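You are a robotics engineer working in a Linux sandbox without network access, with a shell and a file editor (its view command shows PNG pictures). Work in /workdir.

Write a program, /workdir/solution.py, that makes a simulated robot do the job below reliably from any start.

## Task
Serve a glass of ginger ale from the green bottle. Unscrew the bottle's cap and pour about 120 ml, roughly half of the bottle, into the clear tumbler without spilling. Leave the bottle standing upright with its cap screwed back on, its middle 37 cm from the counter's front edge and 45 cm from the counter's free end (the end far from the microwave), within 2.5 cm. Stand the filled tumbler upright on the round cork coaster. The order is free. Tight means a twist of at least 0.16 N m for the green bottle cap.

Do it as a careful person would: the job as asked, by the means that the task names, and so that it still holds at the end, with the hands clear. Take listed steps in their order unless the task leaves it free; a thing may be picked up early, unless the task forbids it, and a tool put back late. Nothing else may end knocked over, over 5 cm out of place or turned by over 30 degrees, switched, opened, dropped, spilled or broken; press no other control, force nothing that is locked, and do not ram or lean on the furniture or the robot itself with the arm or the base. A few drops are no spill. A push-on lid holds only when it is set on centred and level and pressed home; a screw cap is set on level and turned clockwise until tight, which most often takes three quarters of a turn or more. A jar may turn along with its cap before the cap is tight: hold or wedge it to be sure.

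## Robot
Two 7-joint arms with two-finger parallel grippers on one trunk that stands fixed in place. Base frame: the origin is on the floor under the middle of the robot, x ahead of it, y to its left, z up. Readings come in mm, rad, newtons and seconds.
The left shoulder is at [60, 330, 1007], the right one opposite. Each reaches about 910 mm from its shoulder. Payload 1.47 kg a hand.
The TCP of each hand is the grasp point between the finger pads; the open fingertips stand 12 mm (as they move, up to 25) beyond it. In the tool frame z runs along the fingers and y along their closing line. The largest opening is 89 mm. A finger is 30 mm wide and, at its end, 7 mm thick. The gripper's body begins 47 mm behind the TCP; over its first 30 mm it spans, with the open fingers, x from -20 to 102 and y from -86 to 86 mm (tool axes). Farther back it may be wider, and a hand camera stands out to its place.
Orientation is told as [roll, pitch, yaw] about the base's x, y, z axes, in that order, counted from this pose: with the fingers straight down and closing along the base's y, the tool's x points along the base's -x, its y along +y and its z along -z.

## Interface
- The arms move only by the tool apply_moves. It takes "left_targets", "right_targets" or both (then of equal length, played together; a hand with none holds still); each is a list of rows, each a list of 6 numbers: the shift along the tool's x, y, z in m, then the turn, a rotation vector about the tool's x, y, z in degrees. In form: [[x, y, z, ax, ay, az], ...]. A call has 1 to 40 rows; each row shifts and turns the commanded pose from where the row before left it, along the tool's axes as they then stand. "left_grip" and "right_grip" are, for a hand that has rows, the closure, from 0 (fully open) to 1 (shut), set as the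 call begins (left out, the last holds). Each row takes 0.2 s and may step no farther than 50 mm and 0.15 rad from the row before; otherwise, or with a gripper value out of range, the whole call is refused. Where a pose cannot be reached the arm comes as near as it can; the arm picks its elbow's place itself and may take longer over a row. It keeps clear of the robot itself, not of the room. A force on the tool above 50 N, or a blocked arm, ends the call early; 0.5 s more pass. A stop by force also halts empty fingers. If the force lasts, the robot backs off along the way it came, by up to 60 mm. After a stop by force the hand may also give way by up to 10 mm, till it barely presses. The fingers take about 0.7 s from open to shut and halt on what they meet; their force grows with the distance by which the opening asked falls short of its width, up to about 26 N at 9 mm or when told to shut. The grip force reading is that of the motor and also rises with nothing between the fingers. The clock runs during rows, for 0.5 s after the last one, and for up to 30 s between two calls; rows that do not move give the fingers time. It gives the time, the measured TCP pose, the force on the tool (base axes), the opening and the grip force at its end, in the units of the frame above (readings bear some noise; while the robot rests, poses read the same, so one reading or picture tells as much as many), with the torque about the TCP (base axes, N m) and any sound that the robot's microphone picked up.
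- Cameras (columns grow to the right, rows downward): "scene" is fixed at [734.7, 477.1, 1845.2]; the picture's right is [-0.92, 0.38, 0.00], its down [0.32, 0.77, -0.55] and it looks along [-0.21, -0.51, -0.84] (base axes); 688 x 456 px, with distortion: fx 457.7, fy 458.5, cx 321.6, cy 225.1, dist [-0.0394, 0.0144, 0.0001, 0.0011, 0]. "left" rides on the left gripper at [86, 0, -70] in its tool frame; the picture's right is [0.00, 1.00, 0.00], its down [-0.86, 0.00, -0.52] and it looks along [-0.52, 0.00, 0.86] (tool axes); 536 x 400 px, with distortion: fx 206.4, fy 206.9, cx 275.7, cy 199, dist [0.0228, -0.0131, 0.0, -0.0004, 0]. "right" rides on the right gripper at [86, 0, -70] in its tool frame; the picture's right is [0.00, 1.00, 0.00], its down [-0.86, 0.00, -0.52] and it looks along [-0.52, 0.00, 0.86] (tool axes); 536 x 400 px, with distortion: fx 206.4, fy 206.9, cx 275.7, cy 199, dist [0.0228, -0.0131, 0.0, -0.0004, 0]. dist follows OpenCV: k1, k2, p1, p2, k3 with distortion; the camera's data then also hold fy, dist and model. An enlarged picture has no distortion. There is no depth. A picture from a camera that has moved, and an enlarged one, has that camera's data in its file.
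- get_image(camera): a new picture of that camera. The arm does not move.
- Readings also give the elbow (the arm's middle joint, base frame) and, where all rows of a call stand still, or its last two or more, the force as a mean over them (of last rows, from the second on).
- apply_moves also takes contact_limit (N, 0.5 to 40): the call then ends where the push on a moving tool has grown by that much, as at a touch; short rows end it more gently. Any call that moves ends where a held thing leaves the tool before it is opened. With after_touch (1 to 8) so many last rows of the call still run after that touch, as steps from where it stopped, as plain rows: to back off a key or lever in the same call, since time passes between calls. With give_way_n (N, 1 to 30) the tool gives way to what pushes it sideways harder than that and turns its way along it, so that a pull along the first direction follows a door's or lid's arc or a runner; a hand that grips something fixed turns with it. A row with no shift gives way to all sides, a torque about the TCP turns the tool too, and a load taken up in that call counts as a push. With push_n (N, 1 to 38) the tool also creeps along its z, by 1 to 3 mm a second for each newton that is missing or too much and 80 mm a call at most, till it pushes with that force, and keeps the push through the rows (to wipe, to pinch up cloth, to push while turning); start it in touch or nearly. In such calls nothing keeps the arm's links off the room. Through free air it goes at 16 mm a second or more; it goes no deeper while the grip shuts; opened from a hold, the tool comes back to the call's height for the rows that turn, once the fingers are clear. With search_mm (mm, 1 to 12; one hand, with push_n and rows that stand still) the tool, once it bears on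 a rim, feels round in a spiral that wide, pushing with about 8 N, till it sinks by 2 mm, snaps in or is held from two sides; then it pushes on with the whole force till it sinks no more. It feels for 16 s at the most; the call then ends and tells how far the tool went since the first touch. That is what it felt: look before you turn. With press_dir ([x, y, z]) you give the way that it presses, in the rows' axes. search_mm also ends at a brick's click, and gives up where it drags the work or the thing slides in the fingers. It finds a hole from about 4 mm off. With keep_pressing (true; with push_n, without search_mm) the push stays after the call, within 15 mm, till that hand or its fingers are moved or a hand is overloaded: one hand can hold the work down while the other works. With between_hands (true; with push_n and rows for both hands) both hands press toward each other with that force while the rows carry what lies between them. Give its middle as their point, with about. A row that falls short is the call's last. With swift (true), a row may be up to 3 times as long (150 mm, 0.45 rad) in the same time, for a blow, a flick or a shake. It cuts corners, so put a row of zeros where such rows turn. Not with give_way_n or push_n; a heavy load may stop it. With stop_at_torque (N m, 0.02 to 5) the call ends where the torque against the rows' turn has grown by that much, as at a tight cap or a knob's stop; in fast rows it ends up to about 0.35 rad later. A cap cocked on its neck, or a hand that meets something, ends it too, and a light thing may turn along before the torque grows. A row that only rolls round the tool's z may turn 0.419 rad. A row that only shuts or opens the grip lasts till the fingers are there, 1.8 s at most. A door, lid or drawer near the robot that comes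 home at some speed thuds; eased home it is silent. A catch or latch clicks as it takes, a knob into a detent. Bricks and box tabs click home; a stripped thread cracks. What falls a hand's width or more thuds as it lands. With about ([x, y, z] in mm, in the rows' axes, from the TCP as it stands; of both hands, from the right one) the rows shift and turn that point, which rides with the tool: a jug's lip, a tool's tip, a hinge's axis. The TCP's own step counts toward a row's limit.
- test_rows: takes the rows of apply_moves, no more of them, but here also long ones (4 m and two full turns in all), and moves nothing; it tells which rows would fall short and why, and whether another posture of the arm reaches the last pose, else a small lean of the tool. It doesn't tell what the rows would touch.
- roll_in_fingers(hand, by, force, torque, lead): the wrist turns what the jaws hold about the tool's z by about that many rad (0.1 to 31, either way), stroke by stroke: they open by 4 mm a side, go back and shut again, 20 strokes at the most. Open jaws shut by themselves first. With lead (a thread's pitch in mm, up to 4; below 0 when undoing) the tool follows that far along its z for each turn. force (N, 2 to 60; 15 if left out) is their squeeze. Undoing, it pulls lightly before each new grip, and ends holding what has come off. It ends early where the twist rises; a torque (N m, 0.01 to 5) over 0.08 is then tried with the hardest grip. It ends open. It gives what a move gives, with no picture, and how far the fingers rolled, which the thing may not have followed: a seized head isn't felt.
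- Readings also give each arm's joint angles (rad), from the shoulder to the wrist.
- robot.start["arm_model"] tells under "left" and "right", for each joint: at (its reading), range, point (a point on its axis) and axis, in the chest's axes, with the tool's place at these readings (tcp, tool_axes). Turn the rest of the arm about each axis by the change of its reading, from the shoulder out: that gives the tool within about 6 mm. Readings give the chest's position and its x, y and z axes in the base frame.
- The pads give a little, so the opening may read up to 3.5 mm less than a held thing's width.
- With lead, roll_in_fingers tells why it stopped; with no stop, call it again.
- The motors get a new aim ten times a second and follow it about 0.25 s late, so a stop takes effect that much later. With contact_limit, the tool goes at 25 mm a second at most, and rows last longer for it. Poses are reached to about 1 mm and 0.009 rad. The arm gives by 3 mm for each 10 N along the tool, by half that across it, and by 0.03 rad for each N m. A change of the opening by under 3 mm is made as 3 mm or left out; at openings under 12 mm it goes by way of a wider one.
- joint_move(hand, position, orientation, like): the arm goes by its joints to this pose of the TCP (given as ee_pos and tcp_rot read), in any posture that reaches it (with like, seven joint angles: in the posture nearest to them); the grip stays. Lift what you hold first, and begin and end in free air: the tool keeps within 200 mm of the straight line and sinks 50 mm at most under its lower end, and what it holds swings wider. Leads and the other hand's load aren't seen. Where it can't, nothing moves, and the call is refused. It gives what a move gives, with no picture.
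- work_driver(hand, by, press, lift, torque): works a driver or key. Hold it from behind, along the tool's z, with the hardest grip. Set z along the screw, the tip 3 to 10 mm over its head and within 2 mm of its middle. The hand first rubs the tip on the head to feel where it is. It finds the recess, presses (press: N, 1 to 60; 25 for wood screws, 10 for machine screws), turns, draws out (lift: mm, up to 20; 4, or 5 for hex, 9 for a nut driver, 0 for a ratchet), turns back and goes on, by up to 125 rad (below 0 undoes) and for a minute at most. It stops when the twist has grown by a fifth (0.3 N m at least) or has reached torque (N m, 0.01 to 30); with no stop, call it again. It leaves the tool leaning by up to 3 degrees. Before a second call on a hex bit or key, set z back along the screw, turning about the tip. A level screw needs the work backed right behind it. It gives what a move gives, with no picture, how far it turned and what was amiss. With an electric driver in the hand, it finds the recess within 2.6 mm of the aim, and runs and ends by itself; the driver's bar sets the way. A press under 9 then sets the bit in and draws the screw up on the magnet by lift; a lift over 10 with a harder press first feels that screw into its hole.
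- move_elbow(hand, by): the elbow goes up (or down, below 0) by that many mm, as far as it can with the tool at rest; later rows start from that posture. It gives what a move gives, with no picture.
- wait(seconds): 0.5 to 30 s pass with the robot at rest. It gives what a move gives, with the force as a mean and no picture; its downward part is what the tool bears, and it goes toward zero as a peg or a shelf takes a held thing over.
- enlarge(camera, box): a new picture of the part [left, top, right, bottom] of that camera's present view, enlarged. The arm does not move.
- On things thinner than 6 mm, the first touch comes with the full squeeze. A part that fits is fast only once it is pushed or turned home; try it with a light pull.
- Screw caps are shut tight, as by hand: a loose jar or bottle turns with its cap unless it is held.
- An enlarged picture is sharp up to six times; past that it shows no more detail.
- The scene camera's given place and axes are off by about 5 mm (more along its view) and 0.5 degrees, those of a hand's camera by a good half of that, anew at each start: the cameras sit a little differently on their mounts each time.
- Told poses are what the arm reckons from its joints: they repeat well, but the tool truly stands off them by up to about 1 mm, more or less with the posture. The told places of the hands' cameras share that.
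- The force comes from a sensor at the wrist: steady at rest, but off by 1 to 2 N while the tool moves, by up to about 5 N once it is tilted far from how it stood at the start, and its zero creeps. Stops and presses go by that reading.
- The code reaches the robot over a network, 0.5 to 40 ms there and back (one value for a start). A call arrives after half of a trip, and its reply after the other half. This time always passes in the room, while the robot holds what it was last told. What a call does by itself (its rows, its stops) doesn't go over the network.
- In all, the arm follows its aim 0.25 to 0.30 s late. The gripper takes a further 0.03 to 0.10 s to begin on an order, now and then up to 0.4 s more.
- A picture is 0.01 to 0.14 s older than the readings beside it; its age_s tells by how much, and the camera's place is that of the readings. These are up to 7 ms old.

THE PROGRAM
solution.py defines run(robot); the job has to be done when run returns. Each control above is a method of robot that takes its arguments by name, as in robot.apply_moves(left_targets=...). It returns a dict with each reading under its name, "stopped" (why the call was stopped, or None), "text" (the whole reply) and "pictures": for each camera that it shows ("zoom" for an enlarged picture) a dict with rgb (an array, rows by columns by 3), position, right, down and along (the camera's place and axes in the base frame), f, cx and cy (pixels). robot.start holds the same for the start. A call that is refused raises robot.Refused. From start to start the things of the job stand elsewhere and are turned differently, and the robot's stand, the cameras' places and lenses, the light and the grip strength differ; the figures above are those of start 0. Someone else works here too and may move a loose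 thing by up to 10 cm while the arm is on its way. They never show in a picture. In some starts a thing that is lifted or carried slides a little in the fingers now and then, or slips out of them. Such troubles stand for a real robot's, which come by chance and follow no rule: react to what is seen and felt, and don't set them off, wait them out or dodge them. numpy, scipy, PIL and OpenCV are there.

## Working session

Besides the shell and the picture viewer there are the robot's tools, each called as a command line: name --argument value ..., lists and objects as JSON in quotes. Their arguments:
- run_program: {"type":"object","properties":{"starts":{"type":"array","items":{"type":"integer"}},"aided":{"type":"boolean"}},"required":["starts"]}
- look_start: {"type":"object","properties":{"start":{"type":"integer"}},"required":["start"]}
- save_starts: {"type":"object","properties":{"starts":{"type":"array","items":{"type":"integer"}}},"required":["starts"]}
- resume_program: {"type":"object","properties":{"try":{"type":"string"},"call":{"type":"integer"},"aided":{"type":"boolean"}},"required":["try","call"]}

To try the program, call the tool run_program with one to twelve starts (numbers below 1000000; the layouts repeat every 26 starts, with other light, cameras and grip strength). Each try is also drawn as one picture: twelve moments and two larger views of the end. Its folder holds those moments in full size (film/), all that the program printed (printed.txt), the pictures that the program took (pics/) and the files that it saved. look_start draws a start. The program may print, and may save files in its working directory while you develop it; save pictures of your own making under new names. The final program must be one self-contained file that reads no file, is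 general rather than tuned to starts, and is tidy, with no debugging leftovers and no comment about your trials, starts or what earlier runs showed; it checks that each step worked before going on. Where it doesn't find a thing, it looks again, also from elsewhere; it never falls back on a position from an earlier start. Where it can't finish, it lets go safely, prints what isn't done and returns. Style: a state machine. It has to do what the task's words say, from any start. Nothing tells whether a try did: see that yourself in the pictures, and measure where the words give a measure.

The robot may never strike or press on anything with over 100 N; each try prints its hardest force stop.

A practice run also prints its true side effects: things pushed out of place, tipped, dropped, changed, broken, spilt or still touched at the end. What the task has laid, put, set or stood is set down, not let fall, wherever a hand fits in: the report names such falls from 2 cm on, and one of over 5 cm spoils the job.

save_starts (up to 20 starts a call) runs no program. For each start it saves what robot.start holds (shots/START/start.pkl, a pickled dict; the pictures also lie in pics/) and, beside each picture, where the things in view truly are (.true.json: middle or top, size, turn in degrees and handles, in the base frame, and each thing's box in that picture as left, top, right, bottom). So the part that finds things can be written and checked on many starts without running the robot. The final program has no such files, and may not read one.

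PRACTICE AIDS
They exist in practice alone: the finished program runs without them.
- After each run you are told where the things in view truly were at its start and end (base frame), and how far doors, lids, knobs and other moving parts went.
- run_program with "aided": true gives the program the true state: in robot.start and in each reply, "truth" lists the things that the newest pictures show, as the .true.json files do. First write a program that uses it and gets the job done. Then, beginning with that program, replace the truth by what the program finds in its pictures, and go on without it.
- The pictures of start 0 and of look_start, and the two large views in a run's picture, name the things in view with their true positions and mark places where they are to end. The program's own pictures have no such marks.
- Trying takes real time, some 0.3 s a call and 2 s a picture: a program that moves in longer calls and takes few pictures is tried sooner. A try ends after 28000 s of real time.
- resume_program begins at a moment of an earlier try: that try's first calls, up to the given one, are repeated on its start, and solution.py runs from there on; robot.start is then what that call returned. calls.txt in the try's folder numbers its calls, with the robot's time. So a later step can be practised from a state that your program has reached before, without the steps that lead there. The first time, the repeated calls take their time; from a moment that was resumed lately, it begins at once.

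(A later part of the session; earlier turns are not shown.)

```bash
cd /workdir/dev; (timeout 560 python3 t_plan.py $(seq 0 12) > /tmp/p1.txt 2>&1 &) ; timeout 560 python3 t_plan.py $(seq 13 25) > /tmp/p2.txt 2>&1; sleep 15; cat /tmp/p1.txt /tmp/p2.txt | sed -E 's/\[ *[-0-9. ]{30,}\]//' | tr '\n' ' ' | sed -E 's/ ([0-9]+ \{)/\n\1/g; s/\{[^}]*\}//g; s/ +/ /g; s/yaw //g; s/cost //g' | cut -c1-260
```

```text
0 site [545. -47. 925.] fetch right (61.0, 5.0) 51->74 4.6 serve right (61.0, 5.0) 79->60 5.0 [430. 180. 925.] 0.0 tumbler left (74.0, 50) -97->-64 2.9 place right (61.0, 5.0) 89->72 0.4 28.4
1 site [610. 120. 925.] tumbler right (74.0, 30) 77->69 0.8 fetch right (61.0, 5.0) 61->81 0.5 serve right (61.0, 5.0) 86->84 3.2 [460. 90. 925.] 0.0 tumbler left (74.0, 50) -80->-71 0.3 place right (61.0, 5.0) 81->68 0.4 16.6
2 site [610. 120. 925.] tumbler right (74.0, 30) -59->9 1.6 fetch right (61.0, 5.0) 56->81 4.4 serve right (61.0, 5.0) 86->84 3.2 [460. 90. 925.] 0.0 tumbler right (74.0, 30) 99->97 8.9 place right (155.0, 45.0) 46->48 9.1 28.2
3 site [698. 22. 925.] fetch right (61.0, 5.0) 55->79 5.4 serve right (61.0, 5.0) 84->84 3.6 [520. 120. 925.] 0.0 tumbler right (74.0, 50) 58->107 6.2 place left (155.0, 25.0) -84->-75 6.1 20.7
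4 site [758. 186. 931.] tumbler left (74.0, 50) -46->-41 2.4 fetch right (61.0, 5.0) 75->69 0.3 serve right (61.0, 5.0) 74->72 3.8 [520. 210. 925.] 0.0 place right (61.0, 5.0) 84->64 0.4 22.4
5 site [524. 177. 931.] tumbler right (74.0, 30) 84->77 0.8 fetch right (61.0, 5.0) 23->83 1.5 serve right (61.0, 5.0) 88->96 3.5 [430. 90. 925.] 0.0 place right (61.0, 5.0) 83->72 0.4 24.6
6 site [610. 120. 925.] tumbler right (74.0, 30) 74->69 0.8 fetch right (61.0, 5.0) 57->81 4.5 serve right (61.0, 5.0) 86->84 3.2 [460. 90. 925.] 0.0 tumbler right (74.0, 30) 99->98 4.9 place right (155.0, 25.0) -13->-11 6.0 24.8
7 site [453. 173. 931.] tumbler right (74.0, 30) 79->81 0.8 fetch right (61.0, 5.0) 88->94 0.3 serve right (61.0, 5.0) 129->132 5.6 [430. 30. 925.] 0.0 place right (61.0, 5.0) 79->80 0.2 15.9
8 site [659. -7. 925.] fetch right (61.0, 5.0) 43->77 6.4 serve right (61.0, 5.0) 67->72 3.5 [490. 60. 925.] 0.0 tumbler right (74.0, 50) 58->93 1.5 place right (155.0, 45.0) 42->44 8.2 28.3
9 site [552. 142. 931.] tumbler right (74.0, 30) 90->103 0.9 fetch right (61.0, 5.0) 66->76 0.3 serve right (61.0, 5.0) 126->120 3.4 [460. 30. 925.] 0.0 place right (61.0, 5.0) 76->68 0.3 19.2
10 site [559. 141. 931.] tumbler right (74.0, 50) 90->73 5.1 fetch right (61.0, 5.0) 84->83 0.3 serve right (61.0, 5.0) 88->84 3.4 [430. 90. 925.] 0.0 place right (61.0, 5.0) 83->84 0.4 28.0
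11 site [648. 219. 931.] tumbler right (74.0, 30) 32->43 0.8 fetch right (61.0, 5.0) 46->67 0.6 serve right (61.0, 5.0) 72->72 3.3 [520. 180. 925.] 0.0 place right (61.0, 5.0) 82->66 8.4 30.0
12 site [570. 135. 925.] fetch right (61.0, 5.0) 51->70 4.2 serve right (61.0, 5.0) 90->96 3.3 [430. 120. 925.] 0.0 tumbler left (74.0, 50) -80->-78 6.0 place right (61.0, 5.0) 100->80 0.5 33.7
13 site [723. 191. 931.] tumbler left (74.0, 50) -27->-41 0.5 fetch right (61.0, 5.0) 65->67 0.3 serve right (61.0, 5.0) 87->84 3.3 [550. 210. 925.] 0.0 place right (61.0, 5.0) 82->68 0.4 19.5
14 site [524. 162. 931.] tumbler right (74.0, 30) 0->-13 0.9 fetch right (61.0, 5.0) 74->76 0.3 serve right (61.0, 5.0) 126->132 3.6 [460. 30. 925.] 0.0 place right (61.0, 5.0) 76->68 0.3 15.2
15 site [476. 158. 931.] tumbler right (74.0, 30) 18->19 0.7 fetch right (61.0, 5.0) 62->79 0.4 serve right (61.0, 5.0) 129->132 3.6 [430. 30. 925.] 0.0 place right (61.0, 5.0) 79->72 0.3 24.1
16 site [801. 101. 931.] tumbler left (74.0, 50) -15->-17 0.2 fetch right (61.0, 5.0) 26->81 1.3 serve right (61.0, 5.0) 71->72 4.2 [520. 150. 925.] 0.0 place right (61.0, 5.0) 81->68 0.4 22.3
17 site [621. 38. 931.] tumbler right (74.0, 50) -20->3 4.1 fetch right (61.0, 5.0) 52->64 5.7 serve right (61.0, 5.0) 84->84 3.2 [460. 60. 925.] 0.0 place right (61.0, 5.0) 79->68 1.3 27.1
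18 site [531. 310. 931.] tumbler right (74.0, 30) 26->23 0.8 fetch right (61.0, 5.0) 88->90 0.2 serve right (61.0, 5.0) 95->96 3.5 [430. 210. 925.] 0.0 place right (61.0, 5.0) 90->80 0.3 27.9
19 site [ 610. -159. 931.] tumbler right (74.0, 30) 33->47 0.9 fetch right (61.0, 5.0) 49->74 2.3 serve right (61.0, 5.0) 79->72 3.9 [460. 0. 925.] 0.0 place right (155.0, 25.0) -20->-15 7.0 32.4
20 site [585. 54. 931.] tumbler right (74.0, 30) 81->96 0.9 fetch right (61.0, 5.0) 45->81 1.7 serve right (61.0, 5.0) 86->84 3.2 [430. 60. 925.] 0.0 place right (61.0, 5.0) 81->73 1.4 26.6
21 site [540. 190. 925.] tumbler right (74.0, 50) 57->47 0.2 fetch right (61.0, 5.0) 83->79 0.3 serve right (61.0, 5.0) 114->120 3.5 [460. 60. 925.] 0.0 tumbler left (74.0, 50) -46->76 1.5 place right (61.0, 5.0) 79->68 0.3 15.3
22 site [610. 120. 925.] tumbler left (74.0, 50) -49->-20 0.6 fetch right (61.0, 5.0) 67->81 0.4 serve right (61.0, 5.0) 86->84 3.2 [460. 90. 925.] 0.0 tumbler left (74.0, 70) -80->-80 9.6 place right (61.0, 5.0) 96->84 0.7 22.8
23 site [610. 120. 925.] tumbler right (74.0, 30) 73->69 0.8 fetch right (61.0, 5.0) 69->81 0.4 serve right (61.0, 5.0) 86->84 3.2 [460. 90. 925.] 0.0 tumbler left (74.0, 50) -80->-78 7.8 place right (61.0, 5.0) 81->72 0.3 24.0
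24 site [729. -44. 925.] fetch right (61.0, 5.0) 72->77 0.3 serve right (61.0, 5.0) 97->96 4.1 [490. 60. 925.] 0.0 tumbler right (74.0, 50) 23->22 6.6 place right (61.0, 5.0) 122->72 1.3 34.3
25 site [523. 283. 931.] tumbler right (74.0, 30) 77->82 0.8 fetch right (61.0, 5.0) 60->89 0.5 serve right (61.0, 5.0) 109->108 3.5 [430. 180. 925.] 0.0 place right (61.0, 5.0) 89->80 0.3 32.9 
```

run_program --starts '[0,1,2,3,4,5,6,7,8,9,10,11]' --aided true

```text
start 0: the program ran to its end; ended at 1122 s after 995 calls; force stops 0; side effects: none; picture: runs/013_start0/film.png
truly, at the start (base frame, mm): green bottle middle [699.0, -309.0, 999.0], turned -24.0 degrees; tumbler middle [545.0, -47.0, 971.0], turned 110.0 degrees; counter top top [685.0, -30.0, 925.0], turned 0.0 degrees; coaster middle [438.0, 301.0, 928.0], turned -22.0 degrees
truly, at the end (base frame, mm): green bottle middle [485.0, 177.0, 999.0], turned -1.0 degrees; tumbler middle [545.0, -47.0, 971.0], turned 110.0 degrees; counter top top [685.0, -30.0, 925.0], turned 0.0 degrees; coaster middle [438.0, 301.0, 928.0], turned -22.0 degrees; green bottle cap middle [439.0, 400.0, 932.0], turned -35.0 degrees; soup can middle [500.0, 704.0, 976.0], turned -10.0 degrees
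truly, parts that move: soup can ring pull turns from 0 (shut) to 90 (open) degrees: -0 at the start, -0 to -0 on the way, -0 at the end
TROUBLE the bottle keeps slipping or meets something
#87 regrip bottle
#96 regrip bottle
#105 regrip bottle
#160 regrip bottle
#169 regrip bottle
#178 regrip bottle
#187 regrip bottle
#196 regrip bottle
#203 pour TROUBLE the bottle keeps slipping or meets something
#224 regrip bottle
#233 regrip bottle
#242 regrip bottle
#251 regrip bottle
#260 regrip bottle
#267 pour TROUBLE the bottle keeps slipping or meets something
#287 regrip bottle
#296 regrip bottle
#305 regrip bottle
#314 regrip bottle
#323 regrip bottle
#330 pour TROUBLE the bottle keeps slipping or meets something
#350 regrip bottle
#359 regrip bottle
#368 regrip bottle
#377 regrip bottle
#386 regrip bottle
#393 pour TROUBLE the bottle keeps slipping or meets something
#413 regrip bottle
#422 regrip bottle
#431 regrip bottle
#440 regrip bottle
#449 regrip bottle
#456 pour TROUBLE the bottle keeps slipping or meets something
#476 regrip bottle
#485 regrip bottle
#494 regrip bottle
#503 regrip bottle
#512 regrip bottle
#519 pour TROUBLE the bottle keeps slipping or meets something
#540 regrip bottle
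#549 regrip bottle
#558 regrip bottle
#567 regrip bottle
#576 pour TROUBLE the bottle keeps slipping or meets something
#596 regrip bottle
#605 regrip bottle
#614 regrip bottle
#623 regrip bottle
#632 regrip bottle
#639 pour TROUBLE the bottle keeps slipping or meets something
#660 regrip bottle
#669 regrip bottle
#678 regrip bottle
#687 regrip bottle
#696 regrip bottle
#703 pour TROUBLE the bottle keeps slipping or meets something
#705 regrip bottle
#714 regrip bottle
#723 regrip bottle
#732 regrip bottle
#741 regrip bottle
#748 put_back TROUBLE the bottle keeps slipping or meets something
#769 regrip bottle
#778 regrip bottle
#787 regrip bottle
#796 regrip bottle
#805 regrip bottle
#812 pour TROUBLE the bottle keeps slipping or meets something
#832 regrip bottle
#841 regrip bottle
#850 regrip bottle
#859 regrip bottle
#868 regrip bottle
#875 pour TROUBLE the bottle keeps slipping or meets something
#877 regrip bottle
#886 regrip bottle
#895 regrip bottle
#904 regrip bottle
#913 regrip bottle
#920 put_back TROUBLE the bottle keeps slipping or meets something
#941 regrip bottle
#950 regrip bottle
#959 regrip bottle
#968 regrip bottle
#977 regrip bottle
#984 pour TROUBLE the bottle keeps slipping or meets something
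end t=1122 real=3795 calls=995 setbacks=15 ['the pour (0 ml are in the tumbler)', 'the cap is not tight on the bottle', 'the bottle is not at its place', 'the tumbler is not on the coaster']

start 1: the program ran to its end; ended at 918 s after 913 calls; force stops 0; side effects: none; picture: runs/013_start1/film.png
truly, at the start (base frame, mm): green bottle middle [748.0, -195.0, 999.0], turned -1.0 degrees; tumbler middle [544.0, -180.0, 971.0], turned -122.0 degrees; counter top top [735.0, 120.0, 925.0], turned 0.0 degrees; coaster middle [467.0, 244.0, 928.0], turned 164.0 degrees
truly, at the end (base frame, mm): green bottle middle [748.0, -195.0, 999.0], turned -1.0 degrees; tumbler middle [466.0, -272.0, 971.0], turned -129.0 degrees; counter top top [735.0, 120.0, 925.0], turned 0.0 degrees; coaster middle [467.0, 244.0, 928.0], turned 164.0 degrees; green bottle cap middle [748.0, -195.0, 1070.0], turned -1.0 degrees; soup can lid middle [550.0, 854.0, 1027.0], turned -10.0 degrees
truly, parts that move: top counter drawer slides from 0 (shut) to 400 (open) mm: 0 at the start, 0 to 0 on the way, 0 at the end
tumbler
#51 regrip tumbler
#60 regrip tumbler
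#67 transfer TROUBLE the tumbler keeps slipping or meets something
#80 transfer TROUBLE the tumbler has moved by 59 mm
#97 regrip tumbler
#106 regrip tumbler
#115 regrip tumbler
#124 regrip tumbler
#133 regrip tumbler
#140 transfer TROUBLE the tumbler keeps slipping or meets something
#161 regrip tumbler
#170 regrip tumbler
#179 regrip tumbler
#188 regrip tumbler
#197 regrip tumbler
#204 transfer TROUBLE the tumbler keeps slipping or meets something
#225 regrip tumbler
#234 regrip tumbler
#243 regrip tumbler
#252 regrip tumbler
#261 regrip tumbler
#268 transfer TROUBLE the tumbler keeps slipping or meets something
#289 regrip tumbler
#298 regrip tumbler
#307 regrip tumbler
#316 regrip tumbler
#325 regrip tumbler
#332 transfer TROUBLE the tumbler keeps slipping or meets something
#353 regrip tumbler
#362 regrip tumbler
#371 regrip tumbler
#380 regrip tumbler
#389 regrip tumbler
#396 transfer TROUBLE the tumbler keeps slipping or meets something
#417 regrip tumbler
#426 regrip tumbler
#435 regrip tumbler
#444 regrip tumbler
#453 regrip tumbler
#460 transfer TROUBLE the tumbler keeps slipping or meets something
#481 regrip tumbler
#490 regrip tumbler
#499 regrip tumbler
#508 regrip tumbler
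#517 regrip tumbler
#524 transfer TROUBLE the tumbler keeps slipping or meets something
#545 regrip tumbler
#554 regrip tumbler
#563 regrip tumbler
#572 regrip tumbler
#581 regrip tumbler
#588 transfer TROUBLE the tumbler keeps slipping or meets something
#609 regrip tumbler
#618 regrip tumbler
#627 regrip tumbler
#636 regrip tumbler
#645 regrip tumbler
#652 transfer TROUBLE the tumbler keeps slipping or meets something
#673 regrip tumbler
#682 regrip tumbler
#691 regrip tumbler
#700 regrip tumbler
#709 regrip tumbler
#716 transfer TROUBLE the tumbler keeps slipping or meets something
#737 regrip tumbler
#746 regrip tumbler
#755 regrip tumbler
#764 regrip tumbler
#773 regrip tumbler
#780 transfer TROUBLE the tumbler keeps slipping or meets something
#801 regrip tumbler
#810 regrip tumbler
#819 regrip tumbler
#828 regrip tumbler
#837 regrip tumbler
#844 transfer TROUBLE the tumbler keeps slipping or meets something
#865 regrip tumbler
#874 regrip tumbler
#883 regrip tumbler
#892 regrip tumbler
#901 regrip tumbler
#908 transfer TROUBLE the tumbler keeps slipping or meets something
end t=918 real=2657 calls=913 setbacks=15 ['the pour (0 ml are in the tumbler)', 'the bottle is not at its place', 'the tumbler is not on the coaster']

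start 2: the program ran to its end; ended at 1235 s after 1025 calls; force stops 0; side effects: none; picture: runs/013_start2/film.png
truly, at the start (base frame, mm): green bottle middle [714.0, -432.0, 999.0], turned -120.0 degrees; tumbler middle [730.0, -322.0, 971.0], turned -102.0 degrees; counter top top [735.0, 120.0, 925.0], turned 0.0 degrees; coaster middle [498.0, 3.0, 928.0], turned -165.0 degrees
truly, at the end (base frame, mm): green bottle middle [545.0, 153.0, 999.0], turned -96.0 degrees; tumbler middle [723.0, -344.0, 971.0], turned -108.0 degrees; counter top top [735.0, 120.0, 925.0], turned 0.0 degrees; coaster middle [498.0, 3.0, 928.0], turned -165.0 degrees; green bottle cap middle [480.0, 279.0, 932.0], turned -175.0 degrees
truly, parts that move: top counter drawer slides from 0 (shut) to 400 (open) mm: 0 at the start, 0 to 0 on the way, 0 at the end
r meets something
#88 regrip tumbler
#97 regrip tumbler
#106 regrip tumbler
#115 regrip tumbler
#124 regrip tumbler
#131 transfer TROUBLE the tumbler keeps slipping or meets something
#152 regrip tumbler
#161 regrip tumbler
#170 regrip tumbler
#179 regrip tumbler
#188 regrip tumbler
#195 transfer TROUBLE the tumbler keeps slipping or meets something
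#219 regrip bottle
#228 regrip bottle
#237 regrip bottle
#246 regrip bottle
#255 regrip bottle
#262 transfer TROUBLE the bottle keeps slipping or meets something
#283 regrip bottle
#292 regrip bottle
#301 regrip bottle
#310 regrip bottle
#319 regrip bottle
#326 transfer TROUBLE the bottle keeps slipping or meets something
#346 regrip bottle
#355 regrip bottle
#364 regrip bottle
#373 regrip bottle
#382 regrip bottle
#389 transfer TROUBLE the bottle keeps slipping or meets something
#410 regrip bottle
#419 regrip bottle
#428 regrip bottle
#437 regrip bottle
#446 regrip bottle
#453 transfer TROUBLE the bottle keeps slipping or meets something
#474 regrip bottle
#483 regrip bottle
#492 regrip bottle
#501 regrip bottle
#510 regrip bottle
#517 transfer TROUBLE the bottle keeps slipping or meets something
#538 regrip bottle
#547 regrip bottle
#595 regrip bottle
#604 regrip bottle
#613 regrip bottle
#622 regrip bottle
#631 regrip bottle
#638 pour TROUBLE the bottle keeps slipping or meets something
#658 regrip bottle
#667 regrip bottle
#676 regrip bottle
#685 regrip bottle
#694 regrip bottle
#701 pour TROUBLE the bottle keeps slipping or meets something
#721 regrip bottle
#730 regrip bottle
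#739 regrip bottle
#748 regrip bottle
#757 regrip bottle
#764 pour TROUBLE the bottle keeps slipping or meets something
#783 regrip bottle
#792 regrip bottle
#801 regrip bottle
#810 regrip bottle
#819 regrip bottle
#826 pour TROUBLE the bottle keeps slipping or meets something
#846 regrip bottle
#855 regrip bottle
#864 regrip bottle
#873 regrip bottle
#882 regrip bottle
#889 pour TROUBLE the bottle keeps slipping or meets something
#908 regrip bottle
#917 regrip bottle
#926 regrip bottle
#935 regrip bottle
#944 regrip bottle
#951 pour TROUBLE the bottle keeps slipping or meets something
#971 regrip bottle
#980 regrip bottle
#989 regrip bottle
#998 regrip bottle
#1007 regrip bottle
#1014 pour TROUBLE the bottle keeps slipping or meets something
end t=1234 real=3603 calls=1025 setbacks=15 ['the pour (0 ml are in the tumbler)', 'the cap is not tight on the bottle', 'the bottle is not at its place', 'the tumbler is not on the coaster']

start 3: the program ran to its end; ended at 1021 s after 960 calls; force stops 0; side effects: none; picture: runs/013_start3/film.png
truly, at the start (base frame, mm): green bottle middle [815.0, -49.0, 999.0], turned 84.0 degrees; tumbler middle [698.0, 22.0, 971.0], turned 124.0 degrees; counter top top [685.0, 370.0, 925.0], turned 0.0 degrees; coaster middle [413.0, 54.0, 928.0], turned 38.0 degrees
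truly, at the end (base frame, mm): green bottle middle [693.0, -90.0, 999.0], turned 92.0 degrees; tumbler middle [698.0, 22.0, 971.0], turned 124.0 degrees; counter top top [685.0, 370.0, 925.0], turned 0.0 degrees; coaster middle [413.0, 54.0, 928.0], turned 38.0 degrees; green bottle cap middle [693.0, -90.0, 1070.0], turned 92.0 degrees
2 regrip bottle
#61 regrip bottle
#68 transfer TROUBLE the bottle keeps slipping or meets something
#88 regrip bottle
#97 regrip bottle
#106 regrip bottle
#115 regrip bottle
#124 regrip bottle
#131 transfer TROUBLE the bottle keeps slipping or meets something
#151 regrip bottle
#160 regrip bottle
#169 regrip bottle
#178 regrip bottle
#187 regrip bottle
#194 transfer TROUBLE the bottle keeps slipping or meets something
#215 regrip bottle
#224 regrip bottle
#233 regrip bottle
#242 regrip bottle
#251 regrip bottle
#258 transfer TROUBLE the bottle keeps slipping or meets something
#279 regrip bottle
#288 regrip bottle
#297 regrip bottle
#306 regrip bottle
#315 regrip bottle
#322 transfer TROUBLE the bottle keeps slipping or meets something
#343 regrip bottle
#352 regrip bottle
#361 regrip bottle
#370 regrip bottle
#379 regrip bottle
#386 transfer TROUBLE the bottle keeps slipping or meets something
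#407 regrip bottle
#416 regrip bottle
#425 regrip bottle
#434 regrip bottle
#443 regrip bottle
#450 transfer TROUBLE the bottle keeps slipping or meets something
#470 regrip bottle
#479 regrip bottle
#488 regrip bottle
#497 regrip bottle
#506 regrip bottle
#513 transfer TROUBLE the bottle keeps slipping or meets something
#534 regrip bottle
#543 regrip bottle
#552 regrip bottle
#561 regrip bottle
#570 regrip bottle
#577 transfer TROUBLE the bottle keeps slipping or meets something
#598 regrip bottle
#607 regrip bottle
#616 regrip bottle
#625 regrip bottle
#634 regrip bottle
#641 transfer TROUBLE the bottle keeps slipping or meets something
#661 regrip bottle
#670 regrip bottle
#679 regrip bottle
#688 regrip bottle
#697 regrip bottle
#704 transfer TROUBLE the bottle keeps slipping or meets something
#725 regrip bottle
#734 regrip bottle
#743 regrip bottle
#752 regrip bottle
#761 regrip bottle
#768 transfer TROUBLE the bottle keeps slipping or meets something
#792 regrip bottle
#801 regrip bottle
#810 regrip bottle
#819 regrip bottle
#826 transfer TROUBLE the bottle keeps slipping or meets something
#848 regrip bottle
#857 regrip bottle
#866 regrip bottle
#875 regrip bottle
#884 regrip bottle
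#891 transfer TROUBLE the bottle keeps slipping or meets something
#912 regrip bottle
#921 regrip bottle
#930 regrip bottle
#939 regrip bottle
#948 regrip bottle
#955 transfer TROUBLE the bottle keeps slipping or meets something
end t=1021 real=2793 calls=960 setbacks=15 ['the pour (0 ml are in the tumbler)', 'the bottle is not at its place', 'the tumbler is not on the coaster']

start 4: the program ran to its end; ended at 38 s after 61 calls; force stops 0; side effects: none; picture: runs/013_start4/film.png
truly, at the start (base frame, mm): green bottle middle [707.0, -15.0, 999.0], turned 28.0 degrees; tumbler middle [462.0, -91.0, 971.0], turned 77.0 degrees; counter top top [735.0, 70.0, 925.0], turned 0.0 degrees; coaster middle [758.0, 186.0, 928.0], turned 60.0 degrees; green bottle cap middle [707.0, -15.0, 1070.0], turned 28.0 degrees
truly, at the end (base frame, mm): green bottle middle [707.0, -15.0, 999.0], turned 28.0 degrees; tumbler middle [462.0, -91.0, 971.0], turned 77.0 degrees; counter top top [735.0, 70.0, 925.0], turned 0.0 degrees; coaster middle [758.0, 186.0, 928.0], turned 60.0 degrees; green bottle cap middle [707.0, -15.0, 1070.0], turned 28.0 degrees; pill bottle cap middle [900.0, 297.0, 1044.0], turned 0.0 degrees; pill bottle middle [900.0, 297.0, 986.0], turned 0.0 degrees
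truly, parts that move: top counter drawer slides from 0 (shut) to 400 (open) mm: 0 at the start, 0 to 0 on the way, 0 at the end; second counter drawer slides from 0 (shut) to 400 (open) mm: 0 at the start, 0 to 0 on the way, 0 at the end
#19 decide TROUBLE there is no place to fill the tumbler at
#22 decide TROUBLE there is no place to fill the tumbler at
#25 decide TROUBLE there is no place to fill the tumbler at
#28 decide TROUBLE there is no place to fill the tumbler at
#31 decide TROUBLE there is no place to fill the tumbler at
#34 decide TROUBLE there is no place to fill the tumbler at
#37 decide TROUBLE there is no place to fill the tumbler at
#40 decide TROUBLE there is no place to fill the tumbler at
#43 decide TROUBLE there is no place to fill the tumbler at
#46 decide TROUBLE there is no place to fill the tumbler at
#49 decide TROUBLE there is no place to fill the tumbler at
#52 decide TROUBLE there is no place to fill the tumbler at
#55 decide TROUBLE there is no place to fill the tumbler at
#58 decide TROUBLE there is no place to fill the tumbler at
#61 decide TROUBLE there is no place to fill the tumbler at
end t=9 real=207 calls=61 setbacks=15 ['the pour (0 ml are in the tumbler)', 'the bottle is not at its place', 'the tumbler is not on the coaster']

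start 5: the program ran to its end; ended at 1197 s after 960 calls; force stops 0; side effects: none; picture: runs/013_start5/film.png
truly, at the start (base frame, mm): green bottle middle [903.0, -285.0, 999.0], turned 148.0 degrees; tumbler middle [601.0, -78.0, 971.0], turned 114.0 degrees; counter top top [685.0, -30.0, 925.0], turned 0.0 degrees; coaster middle [524.0, 177.0, 928.0], turned 1.0 degrees
truly, at the end (base frame, mm): green bottle middle [903.0, -285.0, 999.0], turned 148.0 degrees; tumbler middle [682.0, 17.0, 971.0], turned 92.0 degrees; counter top top [685.0, -30.0, 925.0], turned 0.0 degrees; coaster middle [524.0, 177.0, 928.0], turned 1.0 degrees; pill bottle cap middle [924.0, 50.0, 1044.0], turned 0.0 degrees; soup can middle [500.0, 704.0, 976.0], turned -10.0 degrees; pill bottle middle [924.0, 50.0, 986.0], turned 0.0 degrees; green bottle cap middle [903.0, -285.0, 1070.0], turned 148.0 degrees
mbler
#51 regrip tumbler
#60 regrip tumbler
#67 transfer TROUBLE the tumbler keeps slipping or meets something
#97 regrip tumbler
#106 regrip tumbler
#115 regrip tumbler
#124 regrip tumbler
#133 regrip tumbler
#140 transfer TROUBLE the tumbler keeps slipping or meets something
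#170 regrip tumbler
#179 regrip tumbler
#188 regrip tumbler
#197 regrip tumbler
#206 regrip tumbler
#213 transfer TROUBLE the tumbler keeps slipping or meets something
#243 regrip tumbler
#252 regrip tumbler
#261 regrip tumbler
#270 regrip tumbler
#279 regrip tumbler
#286 transfer TROUBLE the tumbler keeps slipping or meets something
#316 regrip tumbler
#325 regrip tumbler
#334 regrip tumbler
#343 regrip tumbler
#352 regrip tumbler
#359 transfer TROUBLE the tumbler keeps slipping or meets something
#383 transfer TROUBLE the tumbler has moved by 79 mm
#408 regrip tumbler
#417 regrip tumbler
#426 regrip tumbler
#435 regrip tumbler
#444 regrip tumbler
#451 transfer TROUBLE the tumbler keeps slipping or meets something
#471 regrip tumbler
#480 regrip tumbler
#489 regrip tumbler
#498 regrip tumbler
#507 regrip tumbler
#514 transfer TROUBLE the tumbler keeps slipping or meets something
#534 regrip tumbler
#543 regrip tumbler
#552 regrip tumbler
#561 regrip tumbler
#570 regrip tumbler
#577 transfer TROUBLE the tumbler keeps slipping or meets something
#597 regrip tumbler
#606 regrip tumbler
#615 regrip tumbler
#624 regrip tumbler
#633 regrip tumbler
#640 transfer TROUBLE the tumbler keeps slipping or meets something
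#660 regrip tumbler
#669 regrip tumbler
#678 regrip tumbler
#687 regrip tumbler
#696 regrip tumbler
#703 transfer TROUBLE the tumbler keeps slipping or meets something
#723 regrip tumbler
#732 regrip tumbler
#741 regrip tumbler
#750 regrip tumbler
#759 regrip tumbler
#766 transfer TROUBLE the tumbler keeps slipping or meets something
#786 regrip tumbler
#795 regrip tumbler
#804 regrip tumbler
#813 regrip tumbler
#822 regrip tumbler
#829 transfer TROUBLE the tumbler keeps slipping or meets something
#849 regrip tumbler
#858 regrip tumbler
#867 regrip tumbler
#876 regrip tumbler
#885 regrip tumbler
#892 transfer TROUBLE the tumbler keeps slipping or meets something
#912 regrip tumbler
#921 regrip tumbler
#930 regrip tumbler
#939 regrip tumbler
#948 regrip tumbler
#955 transfer TROUBLE the tumbler keeps slipping or meets something
end t=1197 real=3117 calls=960 setbacks=15 ['the pour (0 ml are in the tumbler)', 'the bottle is not at its place', 'the tumbler is not on the coaster']

start 6: the program ran to its end; ended at 720 s after 677 calls; force stops 0; side effects: none; picture: runs/013_start6/film.png
truly, at the start (base frame, mm): green bottle middle [684.0, -417.0, 999.0], turned -129.0 degrees; tumbler middle [538.0, -206.0, 971.0], turned 46.0 degrees; counter top top [735.0, 120.0, 925.0], turned 0.0 degrees; coaster middle [440.0, -31.0, 928.0], turned -160.0 degrees
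truly, at the end (base frame, mm): green bottle middle [681.0, -415.0, 999.0], turned -129.0 degrees; tumbler middle [599.0, -219.0, 971.0], turned 16.0 degrees; counter top top [735.0, 120.0, 925.0], turned 0.0 degrees; coaster middle [440.0, -31.0, 928.0], turned -160.0 degrees; green bottle cap middle [681.0, -415.0, 1070.0], turned -129.0 degrees
truly, parts that move: top counter drawer slides from 0 (shut) to 400 (open) mm: 0 at the start, 0 to 0 on the way, 0 at the end
#25 regrip tumbler
#34 regrip tumbler
#43 regrip tumbler
#52 regrip tumbler
#61 regrip tumbler
#68 transfer TROUBLE the tumbler keeps slipping or meets something
#89 regrip tumbler
#98 regrip tumbler
#107 regrip tumbler
#116 regrip tumbler
#125 regrip tumbler
#132 transfer TROUBLE the tumbler keeps slipping or meets something
#153 regrip tumbler
#162 regrip tumbler
#171 regrip tumbler
#180 regrip tumbler
#189 regrip tumbler
#196 transfer TROUBLE the tumbler keeps slipping or meets something
#218 regrip tumbler
#223 transfer TROUBLE the tumbler does not show where it stood
#243 regrip tumbler
#252 regrip tumbler
#257 transfer TROUBLE the tumbler does not show where it stood
#277 regrip tumbler
#286 regrip tumbler
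#291 transfer TROUBLE the tumbler does not show where it stood
#311 regrip tumbler
#320 regrip tumbler
#325 transfer TROUBLE the tumbler does not show where it stood
#345 regrip tumbler
#350 transfer TROUBLE the tumbler does not show where it stood
#369 regrip tumbler
#378 regrip tumbler
#383 transfer TROUBLE the tumbler does not show where it stood
#402 regrip tumbler
#411 regrip tumbler
#416 transfer TROUBLE the tumbler does not show where it stood
#435 regrip tumbler
#444 regrip tumbler
#449 transfer TROUBLE the tumbler does not show where it stood
#468 regrip tumbler
#477 regrip tumbler
#482 transfer TROUBLE the tumbler does not show where it stood
#501 regrip tumbler
#510 regrip tumbler
#519 regrip tumbler
#528 regrip tumbler
#537 regrip tumbler
#544 transfer TROUBLE the tumbler keeps slipping or meets something
#566 regrip bottle
#575 regrip bottle
#584 regrip bottle
#593 regrip bottle
#602 regrip bottle
#609 transfer TROUBLE the bottle keeps slipping or meets something
#629 regrip bottle
#638 regrip bottle
#647 regrip bottle
#656 regrip bottle
#665 regrip bottle
#672 transfer TROUBLE the bottle keeps slipping or meets something
end t=720 real=2120 calls=677 setbacks=15 ['the pour (0 ml are in the tumbler)', 'the bottle is not at its place', 'the tumbler is not on the coaster']

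start 7: the program ran to its end; ended at 1052 s after 969 calls; force stops 0; side effects: none; picture: runs/013_start7/film.png
truly, at the start (base frame, mm): green bottle middle [671.0, -59.0, 999.0], turned 52.0 degrees; tumbler middle [441.0, -198.0, 971.0], turned -77.0 degrees; counter top top [685.0, 70.0, 925.0], turned 0.0 degrees; coaster middle [453.0, 173.0, 928.0], turned 143.0 degrees; green bottle cap middle [671.0, -59.0, 1070.0], turned 52.0 degrees
truly, at the end (base frame, mm): green bottle middle [671.0, -59.0, 999.0], turned 52.0 degrees; tumbler middle [437.0, -189.0, 971.0], turned -74.0 degrees; counter top top [685.0, 70.0, 925.0], turned 0.0 degrees; coaster middle [453.0, 173.0, 928.0], turned 143.0 degrees; green bottle cap middle [671.0, -59.0, 1070.0], turned 52.0 degrees; soup can middle [500.0, 804.0, 976.0], turned -10.0 degrees
 regrip tumbler
#98 regrip tumbler
#107 regrip tumbler
#116 regrip tumbler
#125 regrip tumbler
#132 transfer TROUBLE the tumbler keeps slipping or meets something
#153 regrip tumbler
#162 regrip tumbler
#171 regrip tumbler
#180 regrip tumbler
#189 regrip tumbler
#196 transfer TROUBLE the tumbler keeps slipping or meets something
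#217 regrip tumbler
#226 regrip tumbler
#235 regrip tumbler
#244 regrip tumbler
#253 regrip tumbler
#260 transfer TROUBLE the tumbler keeps slipping or meets something
#281 regrip tumbler
#290 regrip tumbler
#299 regrip tumbler
#308 regrip tumbler
#317 regrip tumbler
#324 transfer TROUBLE the tumbler keeps slipping or meets something
#345 regrip tumbler
#354 regrip tumbler
#363 regrip tumbler
#372 regrip tumbler
#381 regrip tumbler
#388 transfer TROUBLE the tumbler keeps slipping or meets something
#409 regrip tumbler
#418 regrip tumbler
#427 regrip tumbler
#436 regrip tumbler
#445 regrip tumbler
#452 transfer TROUBLE the tumbler keeps slipping or meets something
#473 regrip tumbler
#482 regrip tumbler
#491 regrip tumbler
#500 regrip tumbler
#509 regrip tumbler
#516 transfer TROUBLE the tumbler keeps slipping or meets something
#537 regrip tumbler
#546 regrip tumbler
#555 regrip tumbler
#564 regrip tumbler
#573 regrip tumbler
#580 transfer TROUBLE the tumbler keeps slipping or meets something
#601 regrip tumbler
#610 regrip tumbler
#619 regrip tumbler
#628 regrip tumbler
#637 regrip tumbler
#644 transfer TROUBLE the tumbler keeps slipping or meets something
#665 regrip tumbler
#674 regrip tumbler
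#683 regrip tumbler
#692 regrip tumbler
#701 regrip tumbler
#708 transfer TROUBLE the tumbler keeps slipping or meets something
#729 regrip tumbler
#738 regrip tumbler
#747 regrip tumbler
#756 regrip tumbler
#765 regrip tumbler
#772 transfer TROUBLE the tumbler keeps slipping or meets something
#793 regrip tumbler
#802 regrip tumbler
#811 regrip tumbler
#820 regrip tumbler
#829 regrip tumbler
#836 transfer TROUBLE the tumbler keeps slipping or meets something
#857 regrip tumbler
#866 regrip tumbler
#875 regrip tumbler
#884 regrip tumbler
#893 regrip tumbler
#900 transfer TROUBLE the tumbler keeps slipping or meets something
#921 regrip tumbler
#930 regrip tumbler
#939 regrip tumbler
#948 regrip tumbler
#957 regrip tumbler
#964 transfer TROUBLE the tumbler keeps slipping or meets something
end t=1052 real=2712 calls=969 setbacks=15 ['the pour (0 ml are in the tumbler)', 'the bottle is not at its place', 'the tumbler is not on the coaster']

start 8: the program ran to its end; ended at 1023 s after 970 calls; force stops 0; side effects: none; picture: runs/013_start8/film.png
truly, at the start (base frame, mm): green bottle middle [697.0, -233.0, 999.0], turned 129.0 degrees; tumbler middle [659.0, -7.0, 971.0], turned -21.0 degrees; counter top top [735.0, 70.0, 925.0], turned 0.0 degrees; coaster middle [504.0, -36.0, 928.0], turned 78.0 degrees; green bottle cap middle [697.0, -233.0, 1070.0], turned 129.0 degrees
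truly, at the end (base frame, mm): green bottle middle [717.0, -258.0, 999.0], turned 115.0 degrees; tumbler middle [659.0, -7.0, 971.0], turned -21.0 degrees; counter top top [735.0, 70.0, 925.0], turned 0.0 degrees; coaster middle [504.0, -36.0, 928.0], turned 78.0 degrees; green bottle cap middle [717.0, -258.0, 1070.0], turned 115.0 degrees; soup can lid middle [550.0, 804.0, 1027.0], turned -10.0 degrees; pill bottle cap middle [900.0, 14.0, 1044.0], turned 0.0 degrees; soup can middle [550.0, 804.0, 976.0], turned -10.0 degrees; pill bottle middle [900.0, 14.0, 986.0], turned 0.0 degrees
truly, parts that move: top counter drawer slides from 0 (shut) to 400 (open) mm: 0 at the start, 0 to 0 on the way, 0 at the end; second counter drawer slides from 0 (shut) to 400 (open) mm: 0 at the start, 0 to 0 on the way, 0 at the end
 regrip bottle
#69 transfer TROUBLE the bottle keeps slipping or meets something
#90 regrip bottle
#99 regrip bottle
#108 regrip bottle
#117 regrip bottle
#126 regrip bottle
#133 transfer TROUBLE the bottle keeps slipping or meets something
#154 regrip bottle
#163 regrip bottle
#172 regrip bottle
#181 regrip bottle
#190 regrip bottle
#197 transfer TROUBLE the bottle keeps slipping or meets something
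#218 regrip bottle
#227 regrip bottle
#236 regrip bottle
#245 regrip bottle
#254 regrip bottle
#261 transfer TROUBLE the bottle keeps slipping or meets something
#282 regrip bottle
#291 regrip bottle
#300 regrip bottle
#309 regrip bottle
#318 regrip bottle
#325 transfer TROUBLE the bottle keeps slipping or meets something
#346 regrip bottle
#355 regrip bottle
#364 regrip bottle
#373 regrip bottle
#382 regrip bottle
#389 transfer TROUBLE the bottle keeps slipping or meets something
#410 regrip bottle
#419 regrip bottle
#428 regrip bottle
#437 regrip bottle
#446 regrip bottle
#453 transfer TROUBLE the bottle keeps slipping or meets something
#474 regrip bottle
#483 regrip bottle
#492 regrip bottle
#501 regrip bottle
#510 regrip bottle
#517 transfer TROUBLE the bottle keeps slipping or meets something
#538 regrip bottle
#547 regrip bottle
#556 regrip bottle
#565 regrip bottle
#574 regrip bottle
#581 transfer TROUBLE the bottle keeps slipping or meets something
#602 regrip bottle
#611 regrip bottle
#620 regrip bottle
#629 regrip bottle
#638 regrip bottle
#645 transfer TROUBLE the bottle keeps slipping or meets something
#666 regrip bottle
#675 regrip bottle
#684 regrip bottle
#693 regrip bottle
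#702 regrip bottle
#709 transfer TROUBLE the bottle keeps slipping or meets something
#730 regrip bottle
#739 regrip bottle
#748 regrip bottle
#757 regrip bottle
#766 regrip bottle
#773 transfer TROUBLE the bottle keeps slipping or meets something
#794 regrip bottle
#803 regrip bottle
#812 regrip bottle
#821 regrip bottle
#830 regrip bottle
#837 transfer TROUBLE the bottle keeps slipping or meets something
#858 regrip bottle
#867 regrip bottle
#876 regrip bottle
#885 regrip bottle
#894 regrip bottle
#901 transfer TROUBLE the bottle keeps slipping or meets something
#922 regrip bottle
#931 regrip bottle
#940 regrip bottle
#949 regrip bottle
#958 regrip bottle
#965 transfer TROUBLE the bottle keeps slipping or meets something
end t=1023 real=2719 calls=970 setbacks=15 ['the pour (0 ml are in the tumbler)', 'the bottle is not at its place', 'the tumbler is not on the coaster']

start 9: the program ran to its end; ended at 51 s after 53 calls; force stops 0; side effects: none; picture: runs/013_start9/film.png
truly, at the start (base frame, mm): green bottle middle [780.0, -115.0, 999.0], turned 47.0 degrees; tumbler middle [468.0, -92.0, 971.0], turned 154.0 degrees; counter top top [735.0, 120.0, 925.0], turned 0.0 degrees; coaster middle [552.0, 142.0, 928.0], turned -106.0 degrees
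truly, at the end (base frame, mm): green bottle middle [780.0, -115.0, 999.0], turned 47.0 degrees; tumbler middle [468.0, -92.0, 971.0], turned 154.0 degrees; counter top top [735.0, 120.0, 925.0], turned 0.0 degrees; coaster middle [552.0, 142.0, 928.0], turned -106.0 degrees; green bottle cap middle [780.0, -115.0, 1070.0], turned 47.0 degrees; pill bottle cap middle [866.0, 200.0, 1044.0], turned 0.0 degrees; pill bottle middle [866.0, 200.0, 986.0], turned 0.0 degrees
truly, parts that move: top counter drawer slides from 0 (shut) to 400 (open) mm: 0 at the start, 0 to 0 on the way, 0 at the end
#11 decide TROUBLE there is no place to fill the tumbler at
#14 decide TROUBLE there is no place to fill the tumbler at
#17 decide TROUBLE there is no place to fill the tumbler at
#20 decide TROUBLE there is no place to fill the tumbler at
#23 decide TROUBLE there is no place to fill the tumbler at
#26 decide TROUBLE there is no place to fill the tumbler at
#29 decide TROUBLE there is no place to fill the tumbler at
#32 decide TROUBLE there is no place to fill the tumbler at
#35 decide TROUBLE there is no place to fill the tumbler at
#38 decide TROUBLE there is no place to fill the tumbler at
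#41 decide TROUBLE there is no place to fill the tumbler at
#44 decide TROUBLE there is no place to fill the tumbler at
#47 decide TROUBLE there is no place to fill the tumbler at
#50 decide TROUBLE there is no place to fill the tumbler at
#53 decide TROUBLE there is no place to fill the tumbler at
end t=10 real=219 calls=53 setbacks=15 ['the pour (0 ml are in the tumbler)', 'the bottle is not at its place', 'the tumbler is not on the coaster']

start 10: the program ran to its end; ended at 481 s after 133 calls; force stops 0; side effects: none; picture: runs/013_start10/film.png
truly, at the start (base frame, mm): green bottle middle [629.0, -288.0, 999.0], turned 142.0 degrees; tumbler middle [373.0, -148.0, 971.0], turned 62.0 degrees; counter top top [685.0, 120.0, 925.0], turned 0.0 degrees; coaster middle [559.0, 141.0, 928.0], turned 60.0 degrees; green bottle cap middle [629.0, -288.0, 1070.0], turned 142.0 degrees
truly, at the end (base frame, mm): green bottle middle [629.0, -290.0, 999.0], turned 142.0 degrees; tumbler middle [373.0, -148.0, 971.0], turned 62.0 degrees; counter top top [685.0, 120.0, 925.0], turned 0.0 degrees; coaster middle [559.0, 141.0, 928.0], turned 60.0 degrees; green bottle cap middle [629.0, -290.0, 1070.0], turned 142.0 degrees; pill bottle cap middle [850.0, 244.0, 1044.0], turned 0.0 degrees; pill bottle middle [850.0, 244.0, 986.0], turned 0.0 degrees; top counter drawer middle [553.0, -220.0, 773.0], slid to 0.0 (shut 0.0, open 400.0); second counter drawer middle [553.0, 380.0, 773.0], slid to 0.0 (shut 0.0, open 400.0)
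truly, parts that move: top counter drawer slides from 0 (shut) to 400 (open) mm: 0 at the start, 0 to 0 on the way, 0 at the end; second counter drawer slides from 0 (shut) to 400 (open) mm: 0 at the start, 0 to 0 on the way, 0 at the end
#14 transfer TROUBLE the tumbler has moved by 19 mm
#32 regrip bottle
#41 regrip bottle
#50 regrip bottle
#59 regrip bottle
#68 regrip bottle
#75 transfer TROUBLE the bottle keeps slipping or meets something
#97 decide TROUBLE there is no place to fill the tumbler at
#100 decide TROUBLE there is no place to fill the tumbler at
#103 decide TROUBLE there is no place to fill the tumbler at
#106 decide TROUBLE there is no place to fill the tumbler at
#109 decide TROUBLE there is no place to fill the tumbler at
#112 decide TROUBLE there is no place to fill the tumbler at
#115 decide TROUBLE there is no place to fill the tumbler at
#118 decide TROUBLE there is no place to fill the tumbler at
#121 decide TROUBLE there is no place to fill the tumbler at
#124 decide TROUBLE there is no place to fill the tumbler at
#127 decide TROUBLE there is no place to fill the tumbler at
#130 decide TROUBLE there is no place to fill the tumbler at
#133 decide TROUBLE there is no place to fill the tumbler at
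end t=115 real=1683 calls=133 setbacks=15 ['the pour (0 ml are in the tumbler)', 'the bottle is not at its place', 'the tumbler is not on the coaster']

start 11: the program ran to its end; ended at 1101 s after 968 calls; force stops 0; side effects: none; picture: runs/013_start11/film.png
truly, at the start (base frame, mm): green bottle middle [845.0, -167.0, 999.0], turned -23.0 degrees; tumbler middle [604.0, 12.0, 971.0], turned -10.0 degrees; counter top top [735.0, 320.0, 925.0], turned 0.0 degrees; coaster middle [648.0, 219.0, 928.0], turned -2.0 degrees
truly, at the end (base frame, mm): green bottle middle [845.0, -167.0, 999.0], turned -23.0 degrees; tumbler middle [690.0, -64.0, 971.0], turned -53.0 degrees; counter top top [735.0, 320.0, 925.0], turned 0.0 degrees; coaster middle [648.0, 219.0, 928.0], turned -2.0 degrees; green bottle cap middle [845.0, -167.0, 1070.0], turned -23.0 degrees; pill bottle cap middle [900.0, 227.0, 1044.0], turned 0.0 degrees
 regrip tumbler
#97 regrip tumbler
#106 regrip tumbler
#115 regrip tumbler
#124 regrip tumbler
#131 transfer TROUBLE the tumbler keeps slipping or meets something
#152 regrip tumbler
#161 regrip tumbler
#170 regrip tumbler
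#179 regrip tumbler
#188 regrip tumbler
#195 transfer TROUBLE the tumbler keeps slipping or meets something
#216 regrip tumbler
#225 regrip tumbler
#234 regrip tumbler
#243 regrip tumbler
#252 regrip tumbler
#259 transfer TROUBLE the tumbler keeps slipping or meets something
#280 regrip tumbler
#289 regrip tumbler
#298 regrip tumbler
#307 regrip tumbler
#316 regrip tumbler
#323 transfer TROUBLE the tumbler keeps slipping or meets something
#344 regrip tumbler
#353 regrip tumbler
#362 regrip tumbler
#371 regrip tumbler
#380 regrip tumbler
#387 transfer TROUBLE the tumbler keeps slipping or meets something
#408 regrip tumbler
#417 regrip tumbler
#426 regrip tumbler
#435 regrip tumbler
#444 regrip tumbler
#451 transfer TROUBLE the tumbler keeps slipping or meets something
#472 regrip tumbler
#481 regrip tumbler
#490 regrip tumbler
#499 regrip tumbler
#508 regrip tumbler
#515 transfer TROUBLE the tumbler keeps slipping or meets something
#536 regrip tumbler
#545 regrip tumbler
#554 regrip tumbler
#563 regrip tumbler
#572 regrip tumbler
#579 transfer TROUBLE the tumbler keeps slipping or meets something
#600 regrip tumbler
#609 regrip tumbler
#618 regrip tumbler
#627 regrip tumbler
#636 regrip tumbler
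#643 transfer TROUBLE the tumbler keeps slipping or meets something
#664 regrip tumbler
#673 regrip tumbler
#682 regrip tumbler
#691 regrip tumbler
#700 regrip tumbler
#707 transfer TROUBLE the tumbler keeps slipping or meets something
#728 regrip tumbler
#737 regrip tumbler
#746 regrip tumbler
#755 regrip tumbler
#764 regrip tumbler
#771 transfer TROUBLE the tumbler keeps slipping or meets something
#792 regrip tumbler
#801 regrip tumbler
#810 regrip tumbler
#819 regrip tumbler
#828 regrip tumbler
#835 transfer TROUBLE the tumbler keeps slipping or meets something
#856 regrip tumbler
#865 regrip tumbler
#874 regrip tumbler
#883 regrip tumbler
#892 regrip tumbler
#899 transfer TROUBLE the tumbler keeps slipping or meets something
#920 regrip tumbler
#929 regrip tumbler
#938 regrip tumbler
#947 regrip tumbler
#956 regrip tumbler
#963 transfer TROUBLE the tumbler keeps slipping or meets something
end t=1101 real=3022 calls=968 setbacks=15 ['the pour (0 ml are in the tumbler)', 'the bottle is not at its place', 'the tumbler is not on the coaster']
```

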